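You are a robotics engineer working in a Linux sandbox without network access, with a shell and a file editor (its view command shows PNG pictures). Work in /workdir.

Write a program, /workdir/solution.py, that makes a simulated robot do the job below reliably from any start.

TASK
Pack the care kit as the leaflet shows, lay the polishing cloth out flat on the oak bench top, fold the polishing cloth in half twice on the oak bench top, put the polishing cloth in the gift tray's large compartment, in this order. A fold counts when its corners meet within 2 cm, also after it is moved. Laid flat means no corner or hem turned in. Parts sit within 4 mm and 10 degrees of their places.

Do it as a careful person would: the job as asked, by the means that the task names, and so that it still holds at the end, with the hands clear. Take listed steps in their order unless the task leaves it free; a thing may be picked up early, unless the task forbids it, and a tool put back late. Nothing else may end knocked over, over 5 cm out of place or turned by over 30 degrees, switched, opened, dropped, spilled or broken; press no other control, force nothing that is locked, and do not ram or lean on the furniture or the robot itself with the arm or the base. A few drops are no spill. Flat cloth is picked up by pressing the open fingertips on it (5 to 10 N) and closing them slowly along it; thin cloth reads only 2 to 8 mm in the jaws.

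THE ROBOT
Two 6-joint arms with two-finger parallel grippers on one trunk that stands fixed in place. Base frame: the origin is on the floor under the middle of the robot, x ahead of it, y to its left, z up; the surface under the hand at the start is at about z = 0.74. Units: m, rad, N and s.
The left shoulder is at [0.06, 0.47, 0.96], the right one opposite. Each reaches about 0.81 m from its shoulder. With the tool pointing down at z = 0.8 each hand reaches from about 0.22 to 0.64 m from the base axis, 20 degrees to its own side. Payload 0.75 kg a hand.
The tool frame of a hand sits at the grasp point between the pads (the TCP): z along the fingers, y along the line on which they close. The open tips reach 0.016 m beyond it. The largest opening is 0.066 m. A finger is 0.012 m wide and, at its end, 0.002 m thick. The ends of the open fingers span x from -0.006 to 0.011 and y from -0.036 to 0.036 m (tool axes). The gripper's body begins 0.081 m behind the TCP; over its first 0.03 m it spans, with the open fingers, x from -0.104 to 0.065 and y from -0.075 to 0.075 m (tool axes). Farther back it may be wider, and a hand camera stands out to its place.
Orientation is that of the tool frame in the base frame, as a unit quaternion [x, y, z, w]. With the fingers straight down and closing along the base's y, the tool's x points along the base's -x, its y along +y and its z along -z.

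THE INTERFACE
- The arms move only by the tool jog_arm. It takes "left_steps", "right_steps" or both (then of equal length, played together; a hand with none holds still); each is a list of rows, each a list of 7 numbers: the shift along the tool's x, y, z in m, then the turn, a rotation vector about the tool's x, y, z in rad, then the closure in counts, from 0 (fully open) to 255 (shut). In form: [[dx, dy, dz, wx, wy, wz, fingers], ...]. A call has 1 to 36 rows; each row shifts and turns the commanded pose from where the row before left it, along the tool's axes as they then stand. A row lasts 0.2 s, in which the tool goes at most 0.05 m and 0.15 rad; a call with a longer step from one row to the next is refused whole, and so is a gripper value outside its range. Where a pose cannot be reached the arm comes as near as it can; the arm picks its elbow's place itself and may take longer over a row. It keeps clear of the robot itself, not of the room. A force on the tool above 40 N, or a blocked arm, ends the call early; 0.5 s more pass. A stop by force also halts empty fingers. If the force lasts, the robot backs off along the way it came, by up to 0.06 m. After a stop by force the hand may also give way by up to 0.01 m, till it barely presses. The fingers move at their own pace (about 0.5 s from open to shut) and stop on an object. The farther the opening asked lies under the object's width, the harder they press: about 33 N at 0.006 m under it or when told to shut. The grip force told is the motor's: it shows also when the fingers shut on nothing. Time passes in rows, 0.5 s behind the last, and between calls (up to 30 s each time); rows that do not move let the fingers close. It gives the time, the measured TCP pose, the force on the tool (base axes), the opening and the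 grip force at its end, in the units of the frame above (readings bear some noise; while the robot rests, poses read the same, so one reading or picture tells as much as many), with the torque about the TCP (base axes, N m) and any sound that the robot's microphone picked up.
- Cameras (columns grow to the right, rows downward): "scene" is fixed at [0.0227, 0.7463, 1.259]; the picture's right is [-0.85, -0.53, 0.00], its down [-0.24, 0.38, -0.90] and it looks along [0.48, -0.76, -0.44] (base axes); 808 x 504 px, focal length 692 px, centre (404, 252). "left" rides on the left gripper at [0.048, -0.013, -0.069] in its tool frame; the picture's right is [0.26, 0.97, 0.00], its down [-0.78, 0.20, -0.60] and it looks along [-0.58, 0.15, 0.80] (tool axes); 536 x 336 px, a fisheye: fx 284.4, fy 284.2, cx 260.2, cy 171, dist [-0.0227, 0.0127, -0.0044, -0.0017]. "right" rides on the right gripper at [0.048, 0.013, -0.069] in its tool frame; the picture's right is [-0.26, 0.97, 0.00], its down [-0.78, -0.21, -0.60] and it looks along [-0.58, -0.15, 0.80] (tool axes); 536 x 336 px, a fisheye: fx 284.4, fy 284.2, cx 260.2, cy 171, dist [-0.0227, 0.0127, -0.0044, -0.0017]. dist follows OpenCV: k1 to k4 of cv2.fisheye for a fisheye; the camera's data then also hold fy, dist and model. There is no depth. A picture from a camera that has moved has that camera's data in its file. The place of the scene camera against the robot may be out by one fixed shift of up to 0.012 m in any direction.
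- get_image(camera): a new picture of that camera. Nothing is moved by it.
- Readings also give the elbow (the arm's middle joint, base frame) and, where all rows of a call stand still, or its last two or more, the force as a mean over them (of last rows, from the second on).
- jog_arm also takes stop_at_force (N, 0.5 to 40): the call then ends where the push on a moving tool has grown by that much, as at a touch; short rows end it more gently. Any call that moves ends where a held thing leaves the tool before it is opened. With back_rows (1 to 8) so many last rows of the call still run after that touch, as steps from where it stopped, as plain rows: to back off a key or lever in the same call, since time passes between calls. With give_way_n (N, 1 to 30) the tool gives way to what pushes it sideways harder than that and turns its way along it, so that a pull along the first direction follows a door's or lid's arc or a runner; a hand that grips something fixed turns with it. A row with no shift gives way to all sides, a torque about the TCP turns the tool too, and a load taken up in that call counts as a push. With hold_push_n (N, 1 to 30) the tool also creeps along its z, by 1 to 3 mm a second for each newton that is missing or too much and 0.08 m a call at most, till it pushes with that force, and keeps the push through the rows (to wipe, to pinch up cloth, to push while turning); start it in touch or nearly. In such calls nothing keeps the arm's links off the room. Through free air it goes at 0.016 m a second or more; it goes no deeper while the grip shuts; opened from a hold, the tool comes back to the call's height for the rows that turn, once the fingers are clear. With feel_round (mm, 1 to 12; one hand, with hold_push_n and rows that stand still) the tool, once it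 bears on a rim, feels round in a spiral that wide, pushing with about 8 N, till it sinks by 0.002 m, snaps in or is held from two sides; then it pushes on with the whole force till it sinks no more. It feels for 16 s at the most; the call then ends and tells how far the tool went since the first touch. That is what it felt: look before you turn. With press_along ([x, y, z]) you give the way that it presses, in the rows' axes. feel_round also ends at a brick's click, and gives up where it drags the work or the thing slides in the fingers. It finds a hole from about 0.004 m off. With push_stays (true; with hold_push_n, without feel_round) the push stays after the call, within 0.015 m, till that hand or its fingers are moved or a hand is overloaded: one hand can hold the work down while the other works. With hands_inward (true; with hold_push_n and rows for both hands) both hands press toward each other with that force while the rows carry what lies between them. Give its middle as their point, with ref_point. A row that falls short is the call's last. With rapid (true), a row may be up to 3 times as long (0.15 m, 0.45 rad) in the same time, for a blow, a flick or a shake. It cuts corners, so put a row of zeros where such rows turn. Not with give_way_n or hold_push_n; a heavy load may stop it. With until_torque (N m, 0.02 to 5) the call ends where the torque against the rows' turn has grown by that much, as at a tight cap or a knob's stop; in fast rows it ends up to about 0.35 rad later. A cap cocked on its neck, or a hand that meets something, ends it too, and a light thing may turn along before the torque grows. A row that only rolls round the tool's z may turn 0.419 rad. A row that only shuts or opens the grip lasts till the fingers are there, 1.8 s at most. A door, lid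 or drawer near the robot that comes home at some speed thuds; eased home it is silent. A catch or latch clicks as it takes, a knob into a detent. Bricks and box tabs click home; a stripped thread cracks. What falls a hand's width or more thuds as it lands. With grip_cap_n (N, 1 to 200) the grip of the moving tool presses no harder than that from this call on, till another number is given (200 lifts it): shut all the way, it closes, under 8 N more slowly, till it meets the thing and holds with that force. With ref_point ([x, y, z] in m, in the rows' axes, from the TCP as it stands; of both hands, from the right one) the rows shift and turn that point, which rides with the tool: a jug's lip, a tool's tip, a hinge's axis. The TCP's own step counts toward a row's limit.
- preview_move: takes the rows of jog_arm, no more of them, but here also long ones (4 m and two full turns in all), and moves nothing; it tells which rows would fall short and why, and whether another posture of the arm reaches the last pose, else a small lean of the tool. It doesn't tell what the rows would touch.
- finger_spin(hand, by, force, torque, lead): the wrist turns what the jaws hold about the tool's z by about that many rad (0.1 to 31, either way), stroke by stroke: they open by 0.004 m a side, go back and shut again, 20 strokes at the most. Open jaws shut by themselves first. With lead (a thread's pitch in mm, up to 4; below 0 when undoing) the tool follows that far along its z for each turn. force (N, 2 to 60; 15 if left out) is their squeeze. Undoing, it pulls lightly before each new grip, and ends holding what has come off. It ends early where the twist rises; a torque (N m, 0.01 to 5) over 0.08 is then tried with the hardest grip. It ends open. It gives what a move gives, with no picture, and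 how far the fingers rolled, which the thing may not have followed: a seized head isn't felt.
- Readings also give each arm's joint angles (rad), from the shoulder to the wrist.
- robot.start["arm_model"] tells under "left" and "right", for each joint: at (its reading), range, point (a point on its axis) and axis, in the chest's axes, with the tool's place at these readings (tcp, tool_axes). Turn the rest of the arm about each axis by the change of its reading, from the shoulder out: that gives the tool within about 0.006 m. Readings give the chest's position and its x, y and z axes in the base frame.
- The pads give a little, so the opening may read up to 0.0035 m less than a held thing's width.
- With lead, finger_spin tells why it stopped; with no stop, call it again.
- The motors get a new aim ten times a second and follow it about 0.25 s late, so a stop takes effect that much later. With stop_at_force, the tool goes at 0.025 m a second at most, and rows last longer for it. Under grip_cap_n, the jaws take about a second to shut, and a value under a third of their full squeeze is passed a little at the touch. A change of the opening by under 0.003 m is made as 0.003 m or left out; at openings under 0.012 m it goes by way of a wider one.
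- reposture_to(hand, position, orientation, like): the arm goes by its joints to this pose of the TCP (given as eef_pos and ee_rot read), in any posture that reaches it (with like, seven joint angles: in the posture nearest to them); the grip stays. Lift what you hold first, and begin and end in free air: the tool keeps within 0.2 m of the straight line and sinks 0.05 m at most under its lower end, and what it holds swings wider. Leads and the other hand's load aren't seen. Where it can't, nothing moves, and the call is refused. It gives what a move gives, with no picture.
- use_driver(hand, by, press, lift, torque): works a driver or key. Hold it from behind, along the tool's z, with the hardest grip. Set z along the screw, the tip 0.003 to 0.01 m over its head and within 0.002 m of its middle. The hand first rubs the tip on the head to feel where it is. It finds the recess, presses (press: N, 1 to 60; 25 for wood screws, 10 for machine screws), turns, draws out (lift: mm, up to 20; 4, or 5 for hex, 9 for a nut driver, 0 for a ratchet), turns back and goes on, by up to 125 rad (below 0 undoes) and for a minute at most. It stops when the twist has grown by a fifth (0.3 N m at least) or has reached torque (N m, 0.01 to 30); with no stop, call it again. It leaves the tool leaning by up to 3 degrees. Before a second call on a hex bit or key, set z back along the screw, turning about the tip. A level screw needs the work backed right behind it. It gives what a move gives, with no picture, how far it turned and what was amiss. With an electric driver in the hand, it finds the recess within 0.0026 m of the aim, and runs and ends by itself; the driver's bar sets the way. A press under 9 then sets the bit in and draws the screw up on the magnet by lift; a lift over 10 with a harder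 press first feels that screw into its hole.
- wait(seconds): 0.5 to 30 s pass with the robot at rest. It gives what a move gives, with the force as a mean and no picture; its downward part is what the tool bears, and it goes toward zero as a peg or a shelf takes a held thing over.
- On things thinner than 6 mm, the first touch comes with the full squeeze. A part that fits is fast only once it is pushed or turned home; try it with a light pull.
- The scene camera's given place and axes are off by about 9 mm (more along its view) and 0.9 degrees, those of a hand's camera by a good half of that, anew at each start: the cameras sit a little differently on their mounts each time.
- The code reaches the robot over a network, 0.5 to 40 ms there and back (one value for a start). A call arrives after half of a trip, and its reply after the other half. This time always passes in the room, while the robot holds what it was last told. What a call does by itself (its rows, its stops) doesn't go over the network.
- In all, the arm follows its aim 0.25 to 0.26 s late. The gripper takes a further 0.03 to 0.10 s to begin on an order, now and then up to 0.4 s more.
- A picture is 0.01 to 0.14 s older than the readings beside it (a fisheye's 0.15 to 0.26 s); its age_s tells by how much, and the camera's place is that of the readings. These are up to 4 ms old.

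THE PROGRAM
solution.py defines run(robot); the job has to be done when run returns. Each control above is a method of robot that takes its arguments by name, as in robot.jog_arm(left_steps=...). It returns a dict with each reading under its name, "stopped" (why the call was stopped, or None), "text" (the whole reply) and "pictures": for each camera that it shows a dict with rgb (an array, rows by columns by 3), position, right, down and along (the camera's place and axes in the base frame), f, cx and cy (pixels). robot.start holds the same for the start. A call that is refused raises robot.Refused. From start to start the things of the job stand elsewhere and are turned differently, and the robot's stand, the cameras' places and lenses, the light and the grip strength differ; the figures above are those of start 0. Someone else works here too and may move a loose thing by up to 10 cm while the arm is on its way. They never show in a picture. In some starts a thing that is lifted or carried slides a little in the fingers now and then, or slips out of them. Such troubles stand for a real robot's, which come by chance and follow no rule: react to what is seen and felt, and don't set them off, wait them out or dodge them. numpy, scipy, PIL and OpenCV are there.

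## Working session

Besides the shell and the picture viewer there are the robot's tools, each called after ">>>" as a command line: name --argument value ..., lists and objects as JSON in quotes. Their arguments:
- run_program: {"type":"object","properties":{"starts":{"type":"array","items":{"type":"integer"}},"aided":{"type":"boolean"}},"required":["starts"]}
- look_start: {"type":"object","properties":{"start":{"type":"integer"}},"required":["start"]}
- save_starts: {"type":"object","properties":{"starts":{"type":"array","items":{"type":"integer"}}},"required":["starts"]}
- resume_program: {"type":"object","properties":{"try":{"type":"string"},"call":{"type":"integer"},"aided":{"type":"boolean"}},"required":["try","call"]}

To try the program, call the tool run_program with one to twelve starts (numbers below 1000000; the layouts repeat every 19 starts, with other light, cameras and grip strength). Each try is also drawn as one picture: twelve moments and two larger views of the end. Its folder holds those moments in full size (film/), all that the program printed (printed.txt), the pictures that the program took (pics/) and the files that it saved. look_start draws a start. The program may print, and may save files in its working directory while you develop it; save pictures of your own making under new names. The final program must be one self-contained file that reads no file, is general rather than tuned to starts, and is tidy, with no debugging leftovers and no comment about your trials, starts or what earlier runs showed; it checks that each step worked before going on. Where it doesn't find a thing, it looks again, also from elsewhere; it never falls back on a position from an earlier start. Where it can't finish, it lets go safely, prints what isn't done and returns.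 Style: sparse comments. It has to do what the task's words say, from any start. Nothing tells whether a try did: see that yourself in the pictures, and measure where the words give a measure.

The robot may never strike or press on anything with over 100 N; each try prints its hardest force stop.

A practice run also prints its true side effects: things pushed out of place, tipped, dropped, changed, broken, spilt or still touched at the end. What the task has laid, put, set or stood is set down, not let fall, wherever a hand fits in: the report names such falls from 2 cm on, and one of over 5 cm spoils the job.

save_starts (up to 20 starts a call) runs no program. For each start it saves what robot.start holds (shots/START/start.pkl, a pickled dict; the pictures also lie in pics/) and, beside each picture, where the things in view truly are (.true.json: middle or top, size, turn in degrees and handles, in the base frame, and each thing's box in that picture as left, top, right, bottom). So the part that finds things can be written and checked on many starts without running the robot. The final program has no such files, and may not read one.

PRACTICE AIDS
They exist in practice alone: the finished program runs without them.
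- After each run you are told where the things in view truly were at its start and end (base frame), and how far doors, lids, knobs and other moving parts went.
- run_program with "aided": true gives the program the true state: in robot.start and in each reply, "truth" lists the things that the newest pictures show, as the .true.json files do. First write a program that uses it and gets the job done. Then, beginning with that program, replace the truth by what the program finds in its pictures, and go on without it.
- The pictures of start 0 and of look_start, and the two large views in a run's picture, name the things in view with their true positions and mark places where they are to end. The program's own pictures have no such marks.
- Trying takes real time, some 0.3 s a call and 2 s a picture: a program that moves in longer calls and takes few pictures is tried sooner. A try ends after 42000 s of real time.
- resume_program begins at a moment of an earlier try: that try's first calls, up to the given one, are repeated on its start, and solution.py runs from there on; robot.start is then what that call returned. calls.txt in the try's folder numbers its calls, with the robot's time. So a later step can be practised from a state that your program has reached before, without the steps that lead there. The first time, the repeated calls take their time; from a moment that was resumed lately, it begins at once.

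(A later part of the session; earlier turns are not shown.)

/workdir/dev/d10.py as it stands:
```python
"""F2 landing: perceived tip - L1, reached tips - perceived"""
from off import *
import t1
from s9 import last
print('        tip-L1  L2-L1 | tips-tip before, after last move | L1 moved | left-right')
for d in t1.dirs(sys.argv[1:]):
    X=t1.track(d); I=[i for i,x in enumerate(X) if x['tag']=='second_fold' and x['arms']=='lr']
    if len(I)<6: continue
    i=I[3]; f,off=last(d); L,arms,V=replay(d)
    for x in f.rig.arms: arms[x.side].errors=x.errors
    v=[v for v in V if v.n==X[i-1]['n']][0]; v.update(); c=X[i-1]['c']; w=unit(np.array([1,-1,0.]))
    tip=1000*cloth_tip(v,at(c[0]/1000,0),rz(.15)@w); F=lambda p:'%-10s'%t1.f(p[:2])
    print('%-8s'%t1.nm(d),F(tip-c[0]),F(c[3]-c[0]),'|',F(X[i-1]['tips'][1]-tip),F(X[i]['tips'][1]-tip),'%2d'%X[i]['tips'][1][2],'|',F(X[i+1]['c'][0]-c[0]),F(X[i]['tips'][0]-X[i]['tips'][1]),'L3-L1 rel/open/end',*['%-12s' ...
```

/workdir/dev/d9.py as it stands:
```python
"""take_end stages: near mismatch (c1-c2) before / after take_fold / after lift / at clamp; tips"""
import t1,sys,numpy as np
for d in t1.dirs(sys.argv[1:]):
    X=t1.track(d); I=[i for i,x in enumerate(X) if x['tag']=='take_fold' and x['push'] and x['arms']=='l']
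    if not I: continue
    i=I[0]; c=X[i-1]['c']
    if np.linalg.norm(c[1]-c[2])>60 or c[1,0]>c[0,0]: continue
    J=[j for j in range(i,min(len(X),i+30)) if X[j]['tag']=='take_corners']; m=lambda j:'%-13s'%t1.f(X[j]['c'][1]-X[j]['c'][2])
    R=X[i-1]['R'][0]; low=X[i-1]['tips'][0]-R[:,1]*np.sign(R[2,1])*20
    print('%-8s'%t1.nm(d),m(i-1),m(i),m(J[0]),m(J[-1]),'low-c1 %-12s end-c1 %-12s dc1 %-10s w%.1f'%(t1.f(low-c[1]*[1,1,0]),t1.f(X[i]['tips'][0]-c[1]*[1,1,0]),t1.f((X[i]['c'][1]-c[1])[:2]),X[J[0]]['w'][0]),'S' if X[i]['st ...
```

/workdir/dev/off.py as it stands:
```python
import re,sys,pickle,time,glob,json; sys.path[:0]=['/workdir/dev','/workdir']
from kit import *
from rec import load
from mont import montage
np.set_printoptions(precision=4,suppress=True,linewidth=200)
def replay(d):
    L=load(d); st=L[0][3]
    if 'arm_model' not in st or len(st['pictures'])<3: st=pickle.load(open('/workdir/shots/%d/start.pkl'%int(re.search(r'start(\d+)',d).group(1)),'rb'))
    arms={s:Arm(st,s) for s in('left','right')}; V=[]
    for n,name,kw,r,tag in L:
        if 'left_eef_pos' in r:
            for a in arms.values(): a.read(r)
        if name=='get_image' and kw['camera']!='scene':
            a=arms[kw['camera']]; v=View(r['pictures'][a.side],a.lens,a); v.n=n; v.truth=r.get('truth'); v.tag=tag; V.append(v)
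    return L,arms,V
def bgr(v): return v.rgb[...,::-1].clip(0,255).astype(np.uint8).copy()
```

```bash
cd /workdir/dev; awk '$1>=228' ../runs/117_start1/log.txt | cut -c1-170 | head -32; awk '$1>=241' ../runs/117_start18/log.txt | cut -c1-170 | head -8; python3 d9.py 117; python3 d10.py 117
```

```text
 228  459      near right tray 3
 229  461   stow@206   w18.4/30.0 [[327,33,6],[334,41,15],[341,30,11],[323,41,9]] 0.25
 235  469   see@229  share 0.29 c[397, 105] short 101  w18.4/65.9 [[327,33,6],[334,41,15],[341,30,11],[323,41,9]] 0.25
 235  469   IN [[-4, 8, 3], [14, -3, 5], [7, 8, 9]] 21 21
 235  469   size [154, 177] 0.29 gap -13
 241  477    take_fold@239 RAISED Trouble('the hand has no room at the cloth')
 241  477   stow@235 RAISED Trouble('the hand has no room at the cloth')
 241  477   recover@241   w40.5/65.9 [[327,33,6],[334,41,15],[341,30,11],[323,41,9]] 0.25
 250  493   see@241  share 0.29 c[398, 104] short 99  w40.5/65.9 [[327,33,6],[334,41,15],[341,30,11],[323,41,9]] 0.25
 256  501    take_fold@254 RAISED Trouble('the hand has no room at the cloth')
 256  501   stow@250 RAISED Trouble('the hand has no room at the cloth')
 256  501   recover@256   w40.5/65.9 [[327,33,6],[334,41,15],[341,30,11],[323,41,9]] 0.25
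 263  515   see@256  share 0.29 c[398, 105] short 99  w40.5/65.9 [[327,33,6],[334,41,15],[341,30,11],[323,41,9]] 0.25
 269  522    take_fold@267 RAISED Trouble('the hand has no room at the cloth')
 269  522   stow@263 RAISED Trouble('the hand has no room at the cloth')
 269  522   recover@269   w40.5/65.9 [[327,33,6],[334,41,15],[341,30,11],[323,41,9]] 0.25
 276  536   see@269  share 0.29 c[398, 106] short 99  w40.5/65.9 [[327,33,6],[334,41,15],[341,30,11],[323,41,9]] 0.25
 282  544       near left tray 0
 283  546       near left tray 0
 284  547       stopped stopped in row 2 (left hand): the force on the tool passed its limit at 53 N (the readings are from 
 284  547    take_fold@280 RAISED Stopped('stopped in row 2 (left hand): the force on the tool passed its limit at 53 N (the readings are from a
 284  547   stow@276 RAISED Stopped('stopped in row 2 (left hand): the force on the tool passed its limit at 53 N (the readings are from a
 286  550   recover@284   w30.0/65.9 [[328,31,6],[335,39,15],[342,28,11],[324,39,9]] 0.25
 295  565   see@286  share 0.30 c[398, 105] short 96  w30.0/65.9 [[328,31,6],[335,39,15],[342,28,11],[324,39,9]] 0.25
 301  573    take_fold@299 RAISED Trouble('the hand has no room at the cloth')
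 301  573   stow@295 RAISED Trouble('the hand has no room at the cloth')
 301  573   recover@301   w40.0/65.9 [[328,31,6],[335,39,15],[342,28,11],[324,39,9]] 0.25
 310  589   see@301  share 0.30 c[399, 106] short 96  w40.0/65.9 [[328,31,6],[335,39,15],[342,28,11],[324,39,9]] 0.25
 314  599   pat@310   w40.0/6.2 [[328,31,6],[335,40,15],[343,29,11],[324,40,9]] 0.25
 322  610   see@314  share 0.30 c[400, 107] short 96  w40.0/65.9 [[328,31,6],[335,40,15],[343,29,11],[324,40,9]] 0.25
 322  610   IN [[-4, 9, 3], [15, -2, 5], [7, 9, 9]] 22 22
 322  610   size [162, 169] 0.30 gap -9
 241  478   see@235  share 0.26 c[388, 102] short 109  w17.9/66.0 [[322,35,6],[340,57,11],[331,34,7],[316,44,12]] 0.25
 241  478   IN [[9, -1, 1], [18, 22, 5], [-6, 9, 6]] 28 29
 241  478   size [147, 170] 0.26 gap 4
 241  478   pat@241 RAISED Trouble('the hand has no room at the cloth')
 241  478   recover@241   w17.9/66.0 [[322,35,6],[340,57,11],[331,34,7],[316,44,12]] 0.25
 247  488   see@241  share 0.28 c[391, 103] short 110  w17.9/66.0 [[322,35,6],[340,57,11],[331,34,7],[316,44,12]] 0.25
 247  488  finish@0   w17.9/66.0 [[322,35,6],[340,57,11],[331,34,7],[316,44,12]] 0.25
117_0    [-6,4,-1]     [-6,4,-1]     [-6,4,-1]     [-6,6,-1]     low-c1 [17,145,6]   end-c1 [17,114,7]   dc1 [2,-5]     w2.2 
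117_1    [-3,5,-3]     [-4,5,-3]     [-2,5,-2]     [1,4,-8]      low-c1 [14,145,5]   end-c1 [18,114,6]   dc1 [2,-6]     w2.2 
117_10   [-8,0,-2]     [-7,0,-2]     [-7,0,-1]     [-6,1,-3]     low-c1 [18,146,6]   end-c1 [19,114,7]   dc1 [3,-5]     w2.4 
117_11   [-8,4,-8]     [-9,4,-8]     [-9,5,-6]     [-8,1,-4]     low-c1 [17,149,5]   end-c1 [18,117,7]   dc1 [0,-1]     w2.5 
117_12   [-8,4,-4]     [-9,4,-4]     [-8,5,-3]     [-8,3,-4]     low-c1 [21,143,6]   end-c1 [21,115,8]   dc1 [1,-3]     w2.3 
117_13   [-3,5,-2]     [-4,5,-1]     [-4,5,-1]     [-2,4,0]      low-c1 [18,144,7]   end-c1 [21,111,8]   dc1 [2,-4]     w2.3 
117_15   [-14,4,-6]    [-14,3,-6]    [-14,4,-6]    [-16,3,-5]    low-c1 [22,143,7]   end-c1 [22,112,9]   dc1 [1,-6]     w2.3 
117_16   [-14,2,-13]   [-16,1,-13]   [-17,2,-13]   [-10,2,-4]    low-c1 [17,143,6]   end-c1 [20,112,7]   dc1 [2,-6]     w2.2 
117_18   [6,16,-6]     [5,17,-6]     [4,17,-6]     [13,13,-5]    low-c1 [6,132,6]    end-c1 [6,101,8]    dc1 [1,-4]     w2.4 
117_3    [-6,3,-7]     [-7,2,-6]     [-6,2,-7]     [-5,1,-2]     low-c1 [16,144,7]   end-c1 [22,114,8]   dc1 [2,-5]     w2.1 
117_5    [-1,5,-1]     [-1,5,-2]     [-1,5,-1]     [1,3,-2]      low-c1 [9,145,6]    end-c1 [9,113,7]    dc1 [3,-6]     w2.3 
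117_7    [-6,3,-8]     [-6,3,-8]     [-7,4,-8]     [-4,2,0]      low-c1 [16,146,7]   end-c1 [18,115,8]   dc1 [3,-5]     w2.2 
        tip-L1  L2-L1 | tips-tip before, after last move | L1 moved | left-right
117_0    [0,3]      [0,6]      | [-28,37]   [-15,34]   13 | [1,1]      [29,86]    L3-L1 rel/open/end [0,9,16]     [6,11,20]    [12,8,11]    L4 [0,11,25]    [8,8,15]    
117_1    [0,2]      [-13,-5]   | [-32,31]   [-12,37]   13 | [-1,0]     [32,87]    L3-L1 rel/open/end [7,12,24]    [9,10,19]    [13,9,3]     L4 [0,10,24]    [2,9,10]    
117_10   [-5,5]     [4,6]      | [-28,32]   [-19,32]   13 | [2,2]      [17,88]    L3-L1 rel/open/end [-8,5,15]    [-2,7,17]    [-1,4,15]    L4 [-8,4,25]    [-4,2,23]   
117_11   [-1,3]     [3,5]      | [-32,39]   [-18,33]   13 | [1,0]      [19,91]    L3-L1 rel/open/end [0,10,10]    [-1,9,16]    [3,9,3]      L4 [-3,7,23]    [0,3,8]     
117_12   [0,4]      [3,7]      | [-24,43]   [-18,34]   14 | [0,1]      [22,89]    L3-L1 rel/open/end [-4,8,15]    [-2,10,16]   [4,11,13]    L4 [-4,8,26]    [2,7,16]    
117_13   [-1,2]     [-5,3]     | [-33,35]   [-19,33]   14 | [-3,2]     [14,89]    L3-L1 rel/open/end [2,-1,15]    [4,3,23]     [9,2,3]      L4 [-1,1,25]    [7,4,7]     
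117_15   [0,3]      [5,8]      | [-30,41]   [-18,34]   13 | [1,1]      [16,89]    L3-L1 rel/open/end [1,13,7]     [1,11,13]    [8,10,0]     L4 [-2,7,23]    [6,7,8]     
117_16   [-2,2]     [-6,11]    | [-32,43]   [-18,34]   15 | [0,0]      [19,88]    L3-L1 rel/open/end [-5,9,10]    [-1,11,13]   [-3,9,6]     L4 [-5,3,20]    [3,6,17]    
117_18   [2,3]      [-10,-6]   | [-35,28]   [-15,36]   13 | [-1,0]     [25,87]    L3-L1 rel/open/end [5,10,15]    [5,9,14]     [8,8,0]      L4 [-11,20,9]   [-9,25,6]   
117_3    [-2,5]     [-1,6]     | [-34,27]   [-20,34]   14 | [0,0]      [11,85]    L3-L1 rel/open/end [-7,6,20]    [-5,6,17]    [-4,6,12]    L4 [-3,8,25]    [4,4,16]    
117_5    [-4,6]     [-2,2]     | [-34,26]   [-18,34]   16 | [-2,0]     [15,88]    L3-L1 rel/open/end [1,9,19]     [8,12,24]    [14,8,2]     L4 [-3,9,27]    [15,9,6]    
117_7    [-1,4]     [-1,7]     | [-33,34]   [-19,32]   13 | [0,0]      [19,88]    L3-L1 rel/open/end [-3,5,13]    [-1,7,12]    [0,2,3]      L4 [-5,6,23]    [-2,1,11]   
```

```bash
cd /workdir; ls; ls dev src
```

```text
__pycache__
build.py
crop.py
dev
last.sh
mont.py
pics
runs
shots
solution.py
src
start0
tmp
dev:
__pycache__
a.py
acts.sh
b.py
b2.py
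ba1.py
ba2.py
c1.py
cache.py
collect.py
common.py
common_old.py
d1.py
d10.py
d11.py
d12.py
d13.py
d2.py
d3.py
d4.py
d5.py
d6.py
d7.py
d8.py
d9.py
dry.py
e.py
ed.py
ev.py
f1.py
f2.py
folds.py
fv.py
g1.py
g2.py
h1.py
j1.py
k1.py
k2.py
k3.py
k4.py
kit.py
lag.py
lag2.py
lag3.py
last.py
lg.sh
m1.py
m2.py
m3.py
m4.py
m5.py
m6.py
mid.py
mk.py
o1.py
off.py
outl.py
p0.py
p1.py
p10.py
p2.py
p3.py
p4.py
p5.py
p6.py
p7.py
p8.py
p9.py
par.sh
pk.sh
pl.sh
pp.py
pr.py
pv.py
q.py
reach.py
rec.py
rel.sh
s1.py
s10.py
s2.py
s3.py
s4.py
s5.py
s6.py
s7.py
s8.py
s9.py
sees.py
show.py
smoke.py
stub.py
sum.sh
t1.py
t2.py
t3.py
t4.py
t5.py
t6.py
t7.py
tracer.py
u1.py
u2.py
u3.py
u4.py
u5.py
u6.py
u7.py
u8.py
u9.py
v1.py
v2.py
v3.py
v4.py
v5.py
v6.py
w1.py
w2.py
x.txt
x2.py
x3.py
x_b.py
x_c.py
x_cloth.py
x_d.py
x_flat.py
x_job.py
x_mid.py
x_n.py
x_pack.py
x_r.py
x_s.py

src:
__pycache__
a_geom.py
b_view.py
c_arm.py
d_rig.py
e_tray.py
f_survey.py
g_bench.py
h_parts.py
i_packer.py
k_outline.py
l_folder.py
m_folds.py
n_job.py
```

```bash
cd /workdir; cat src/m_*.py; cat dev/x_s.py
```

```text
class Folder(Spreader):
    """Folds the flat cloth twice and lays it in the tray."""
    TWIST, SPAN = 0.2, 0.04

    def axes(self, outline):
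        ahead = heading(outline.yaw())
        return ahead, np.cross(UP, ahead) * self.side

    def shift(self, outline, to, tail, slack=0.012):
        """Slides the folded cloth to a place and squares it there, its loose side toward `tail`."""
        for _ in range(4):
            by = round(wrap(bearing(tail) - bearing(self.tail) + outline.yaw()) / (math.pi / 2)) * math.pi / 2 - outline.yaw()
            if norm(to - outline.centre) < slack and abs(by) < 6.5 * slack:
                return outline
            self.turn(outline, to, by)
            outline = self.see(0.25)
        raise Trouble("the cloth does not slide to its place")

    def midline(self, outline):
        """For each hand the end of the line that halves the cloth, and the way outward there."""
        ahead, out = self.axes(outline)
        return {arm: ((outline.corner(ahead, way) + outline.corner(-ahead, way)) / 2 + 0.002 * ahead, way)
                for arm, way in ((self.helper, -out), (self.main, out))}

    def pinch_at(self, outline, place, way):
        """The place and yaw of a pinch on the midline. Jaws set a little askew keep both halves in line."""
        return outline.hem(place, way) - 0.021 * way + 0.0015 * self.out, outline.yaw() + self.side * (math.pi / 2 + self.TWIST)

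    def foldable(self, outline):
        place, yaw = self.pinch_at(outline, *self.midline(outline)[self.helper])
        return abs(outline.yaw()) < 0.12 and next(self.stances(self.helper, [place], [yaw], self.SPAN), None) is not None

    def take_midline(self, outline):
        """Pinches both ends of the line that halves the cloth, a hand at each."""
        rig, helper, main, ends = self.rig, self.helper, self.main, self.midline(outline)
        facing = self.side_by_side({arm: self.pinch_at(outline, *ends[arm]) for arm in ends}, self.SPAN)
        for arm in ends:
            self.recheck(arm, outline)

        def pose(arm, height):
            return tip_pose(self.pinch_at(outline, *ends[arm])[0], height, facing[arm])
        rig.move({arm: [pose(arm, 0.05), pose(arm, 0.016)] for arm in ends}, 0.08, opening=self.SPAN, trust=1)
        rig.move({helper: [pose(helper, 0.006)], main: [pose(main, 0.003)]}, 0.04, trust=0)
        self.press(main, [(main.aim(), self.SPAN)] * 4, 5)
        for arm in ends:
            self.gather(arm)
        self.lift(helper, main, rise=0.02, still=2)
        if not (self.holds(helper) and self.holds(main)):
            self.let_go(helper, main, opening=0.025)
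            raise Trouble("the cloth cannot be pinched")

    def first_fold(self, outline):
        """Lets the cloth hang doubled from its middle line, and draws it onto the bench with the fold toward the tray."""
        self.take_midline(outline)
        holds = {arm: (at(arm.tips(), 0), arm.aim()[1]) for arm in self.rig.arms}
        middle, end = at(self.helper.tips() + self.main.tips(), 0) / 2, self.spot(0.155, 0.045)
        start = end + 0.18 * self.out

        def pose(arm, place, height, share, lean=0.0):
            (tips, R), turn = holds[arm], rz(-share * (self.side * math.pi / 2 + outline.yaw()))
            R = rot(np.cross(self.out, UP) * lean) @ turn @ blend(R, downward(bearing(-R[:, 0])), share)
            return self.over(arm, place + turn @ (tips - middle), height, R)
        up = [(middle, 0.15, 0)] + [(middle + t * (start - middle), 0.16, t) for t in (0.25, 0.5, 0.75, 1)]
        down = [(start + t * (end - start), height, 1, lean) for t, height, lean in
                ((0, 0.134, 0), (0.2, 0.122, 0), (0.38, 0.106, 0.03), (0.6, 0.072, 0.1), (0.78, 0.04, 0.2), (0.91, 0.022, 0.3), (1, 0.014, 0.3))]
        for marks, still in (([(middle, 0.09, 0)], 2), (up, 5), (down, 0)):
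            self.rig.move({arm: [pose(arm, *mark) for mark in marks] for arm in holds}, 0.1, still=still)
        self.let_go(*holds, opening=0.025)
        self.last_seen, self.tail = end + 0.07 * self.out, self.out

    def take_fold(self, arm, outline, place, inward):
        """Slips one finger under a folded edge and shuts the jaws."""
        def pose(depth, height, opening=0.04):
            return finger_pose(edge + depth * inward, self.floor(edge) + height, R, opening)
        R = downward(wrap(2 * bearing(inward) + math.pi) / 2, 0.6, bearing(inward))
        for bite in (0.008, 0.013, 0.018):
            self.hover(arm, outline.hem(place(), -inward), R, 0.04)
            self.recheck(arm, outline)
            edge = outline.hem(place(), -inward)
            if self.rig.hand_gap(pose(-0.014, 0.006), 0.04, ("bench",)) < 0:
                raise Trouble("the hand has no room at the cloth")
            self.rig.move({arm: [pose(-0.014, 0.04), pose(-0.014, 0.014)]}, 0.08, trust=1)
            self.rig.move({arm: [pose(-0.014, 0.001)]}, 0.04, trust=0)
            steps = [(-0.014, 0.04), *np.linspace((-0.014, 0.04), (bite, 0.04), 5),
                     *np.linspace((bite, 0.04), (bite + 0.004, 0), 8)] + [(bite + 0.004, 0)] * 2
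            self.press(arm, [(pose(depth, 0.001, width), width) for depth, width in steps], 3)
            if self.holds(arm):
                return
            self.let_go(arm, opening=0.02)
        raise Trouble("the cloth cannot be taken by its fold")

    def take_corners(self, outline, entry):
        """Runs a finger under the strip's raised end and along it to the free corners, and shuts the jaws on both."""
        rig, arm, (ahead, out) = self.rig, self.main, self.axes(outline)
        R = rot(np.cross(UP, out) * 0.45) @ downward(bearing(-out), 0.72, bearing(ahead))
        rig.go(arm, arm.solve(*finger_pose(outline.corner(-ahead, out), 0.05, R, 0.05)), 0.05, alone=False, still=1)
        outline.refresh(rig.look(arm))
        start, clamp = entry - 0.015 * ahead, outline.corner(-ahead, out) - 0.027 * out + 0.017 * ahead
        with contextlib.suppress(Stopped):
            rig.move({arm: [finger_pose(start, height, R, 0.05) for height in (0.025, 0.014)]}, 0.08, trust=1)
            rig.move({arm: [finger_pose(p, 0.007, R, 0.05) for p in (start, entry + 0.018 * ahead, clamp)]}, 0.04, still=1)
            rig.play({arm: self.rows(arm, [(finger_pose(clamp, 0.007, R, w), w) for w in np.r_[np.linspace(0.05, 0, 10), 0, 0]])})
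        if not (self.holds(arm) and self.holds(self.helper)):
            rig.grip([arm], max(arm.opening, 0.02), 3)
            rig.move({arm: [(arm.aim()[0] - 0.05 * R[:, 2], R)]}, 0.05)

    def take_end(self, outline):
        """Takes the strip's near end, with one hand at the fold and one at the free corners."""
        rig, helper, (ahead, out) = self.rig, self.helper, self.axes(outline)
        rig.park(self.main)
        self.take_fold(helper, outline, lambda: outline.corner(-ahead, -out) + 0.014 * ahead, out)
        hold, first, R = at(helper.tips(), 0), helper.aim()[1], downward(bearing(ahead), 0.9, bearing(out))
        rig.move({helper: [self.over(helper, hold + 0.005 * out, 0.044, R)]}, 0.08, still=1, trust=1)
        for _ in range(3):
            if helper.tips()[2] < BENCH_Z + 0.048:
                rig.move({helper: [self.over(helper, hold + 0.009 * out, 0.055, R)]}, 0.08, still=1, trust=0.8)
        for _ in range(3):
            if self.holds(helper) and not self.holds(self.main):
                self.take_corners(outline, outline.hem(hold + 0.042 * out, -ahead))
        if not (self.holds(helper) and self.holds(self.main)):
            rig.move({helper: [self.over(helper, hold, 0.012, first)]}, 0.08)
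            self.let_go(helper, opening=0.02)
            raise Trouble("the strip's end cannot be taken")

    def second_fold(self, outline):
        """Turns the strip's near end over onto its far one, which the lift draws into the reach of both hands."""
        outline = self.shift(outline, self.spot(0.475 - self.origin[0], 0.146), self.out)
        rig, helper, main, before, (ahead, out) = self.rig, self.helper, self.main, copy.copy(outline), self.axes(outline)
        corner, hem = before.corner(ahead, out), unit(before.corner(ahead, -out) - before.corner(ahead, out))
        self.take_end(outline)
        goals = {helper: corner + (0.029 + min(0.093, norm(main.tips() - helper.tips()))) * hem, main: corner + 0.029 * hem}

        def facing(arm, share):
            def curve(*values):
                return np.interp(share, (0.1, 0.3, 0.5, 1), values)
            if arm is main:
                R = downward(bearing(-out), curve(0.7, 0.3, 0, -0.7), bearing(ahead))
                return rot(np.cross(UP, out) * curve(0.2, 0.15, 0.3, 0.3)) @ R
            R = downward(0, curve(0.9, 0.75, 0.55, 0.55), bearing(self.out))
            return rz(-0.3 * self.side * share) @ R @ rz(self.side * min(1.9, 2.5 * share))

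        def raised(arm, far, height, share):
            top = goals[arm] + (max(self.front + 0.062, 0.29) - goals[arm][0]) * ahead
            return self.over(arm, arm.tips() + far * (top - arm.tips()), height, facing(arm, share))

        def swung(arm, turn, miss=0):
            radius = 0.12 - 0.015 * math.sin(turn)
            place = moved(goals[arm] + (radius * math.cos(turn) - 0.143) * ahead) + miss
            return self.over(arm, place, 0.013 + radius * math.sin(turn), facing(arm, 1 - turn / math.pi))
        rig.move({arm: [raised(arm, *mark) for mark in ((0.2, 0.053, 0.1), (0.7, 0.12, 0.3), (1, 0.175, 0.5))] for arm in goals}, 0.1, still=2)
        for turns in ((1.5, 1.0), (0.65, 0.35)):
            moved = before.slide([rig.look(arm) for arm in goals], ahead, 0.07, 0.23)
            rig.move({arm: [swung(arm, turn) for turn in turns] for arm in goals}, 0.1, still=2)
        miss = cloth_tip(rig.look(main), moved(corner), unit(moved(corner) - moved(corner - ahead - out))) - moved(corner)
        rig.move({arm: [swung(arm, turn, miss) for turn in (0.2, 0.0)] for arm in goals}, 0.06, still=1)
        rig.play({arm: self.rows(arm, [((p + (arm is main) * R[:, 1] * np.sign(R[2, 1]) * w / 2, R), w) for w in (0.009, 0.018)])
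                  for arm in goals for p, R in [arm.aim()]}, trust=0)
        rig.move({arm: [(p + far * (1 if arm is main else 0.3) * ahead + rise * UP, R)
                        for far, rise in ((0.015, 0.004), (0.032, 0.012), (0.036, 0.06))]
                  for arm in goals for p, R in [arm.aim()]}, 0.05)
        self.last_seen, self.tail = moved(before.centre + 0.07 * ahead), unit(ahead + out)

    def stow(self, outline):
        """Turns the packet's last fold toward the tray, and draws it by that fold into the large compartment."""
        find_tray(self.rig, self.tray, self.main)
        if not self.floor(outline.centre - 0.04 * self.out):
            outline = self.shift(outline, self.spot(0.125, 0.235), self.out - self.AHEAD, 0.04)
        arm, (ahead, out) = self.helper if self.floor(outline.centre - 0.04 * self.out) else self.main, self.axes(outline)
        self.take_fold(arm, outline, lambda: outline.centre - 0.07 * out - 0.005 * ahead, out)
        middle, inward = at(self.tray.world([-0.04, 0, 0]), 0), -rz(self.tray.yaw) @ self.out
        start, first, last = at(arm.tips(), 0), arm.aim()[1], downward(self.tray.yaw + 0.1 * self.side)
        self.last_seen = middle = middle + (start - outline.centre) @ ahead * heading(self.tray.yaw)
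        marks = [(start + 0.02 * inward, 0.04, 0.2)] + [
            (middle + far * inward, height, share) for far, height, share in ((-0.14, 0.065, 0.6), (-0.06, 0.065, 1), (0.028, 0.05, 1))
            if far > (start - middle) @ inward + 0.02] + [(middle + 0.055 * inward, 0.016, 1)]
        self.rig.move({arm: [self.over(arm, place, height, blend(first, last, t)) for place, height, t in marks]}, 0.1, trust=1)
        self.let_go(arm, opening=0.03, rise=0.09)

    def pat(self, outline):
        """Pats down the loose corners of the packet in the tray."""
        arm, (ahead, out) = self.main, self.axes(outline)
        corner, way = outline.corner(-ahead, out), unit(out - ahead)
        R = self.stance(arm, [corner - 0.016 * way], [bearing(way) + k * math.pi for k in (1, 0)], 0.006, 0.4, 0.014)
        self.hover(arm, corner - 0.026 * way, R, 0.006)
        self.rig.move({arm: [tip_pose(corner - 0.026 * way, 0.04, R)]}, 0.08, trust=1, still=1)
        self.rig.move({arm: [tip_pose(corner - inset * way, h, R) for inset, h in ((0.018, 0.022), (0.016, 0.008))]}, 0.04, trust=0, still=10)
        self.lift(arm)

    def finish(self):
        """Looks at the cloth after each step and does what its shape calls for; an uneven fold is opened out again."""
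        attempts, patted, self.last_seen = 0, False, self.see_basket().place
        for _ in range(16):
            try:
                outline, slack = attempts and self.see(0.25), 0.002 * (attempts - 1)
                if outline and outline.folded(2, slack + 0.012) and self.floor(outline.centre):
                    if self.tray.compartment_gap(outline.points) < -0.01:
                        self.stow(outline)
                    elif patted:
                        return
                    else:
                        patted = True
                        self.pat(outline)
                elif outline and outline.folded(2, slack):
                    self.stow(outline)
                elif outline and outline.folded(1, slack):
                    self.second_fold(outline)
                else:
                    attempts, patted = attempts + 1, False
                    self.first_fold(self.spread(self.foldable, shake_out=attempts > 1 and outline.share < 0.4))
            except Trouble:
                self.recover()
                if self.rig.clock > self.deadline:
                    raise
        raise Trouble("the cloth's folds do not come out even")

def rel(t,f):
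    f.rig.look(f.A); c=C(); log('REL',t,mm(c[[3,2,1]]-c[0]),mm(f.A.tips()-[0,0,.74]),'w%.1f'%(f.A.width*1000),'hinge-L1 %d'%(1000*(f.A.tips()-c[0])[1]))
def take_fold(self,arm,outline,place,inward,W=.04,lean=.6,bite=.008,more=.004,end=0.):
    def pose(depth,height,opening=W): return finger_pose(edge+depth*inward,self.floor(edge)+height,R,opening)
    R=downward(wrap(2*bearing(inward)+math.pi)/2,lean,bearing(inward))
    self.hover(arm,outline.hem(place(),-inward),R,0.04); self.recheck(arm,outline); edge=outline.hem(place(),-inward)
    self.rig.move({arm:[pose(-0.014,0.04),pose(-0.014,0.014)]},0.08,trust=1,opening=W)
    self.rig.move({arm:[pose(-0.014,0.001)]},0.04,trust=0)
    steps=[(-0.014,W),*np.linspace((-0.014,W),(bite,W),5),*np.linspace((bite,W),(bite+more,end),8)]+[(bite+more,end)]*2
    self.press(arm,[(pose(depth,0.001,width),width) for depth,width in steps],3)
@guarded
def run(robot):
    f=at_state(robot,'117'); V=variant(); log('V',V); o=f.see(.25); s=f; arm=f.A=f.helper if V.get('left') else f.main; f.rig.park(f.rig.other(arm)); ahead,out=f.axes(o); rel('start',f)
    take_fold(f,arm,o,lambda:o.centre-.07*out+V.get('at',-.005)*ahead,out,*V.get('g',())); rel('grip',f)
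    middle,inward=at(s.tray.world([-0.04,0,0]),0),-rz(s.tray.yaw)@s.out
    start,first,last=at(arm.tips(),0),arm.aim()[1],downward(s.tray.yaw+0.1*s.side,V.get('lean',0),bearing(out))
    middle=middle+(start-o.centre)@ahead*heading(s.tray.yaw); s.last_seen=middle
    marks=[(start+0.02*inward,0.04,0.2)]+[(middle+far*inward,h,t) for far,h,t in V.get('path',((-0.14,0.065,0.6),(-0.06,0.065,1),(0.028,0.05,1),(.055,.016,1))) if far>(start-middle)@inward+.02]
    for k,(p,h,t) in enumerate(marks):
        s.rig.move({arm:[s.over(arm,p,h,blend(first,last,t))]},.1,trust=1); rel('m%d'%(k and k+5-len(marks)),f)
    s.rig.grip([arm],V.get('open',.03),3); rel('open',f); s.lift(arm,rise=.09); rel('lift',f); f2('IN')
```

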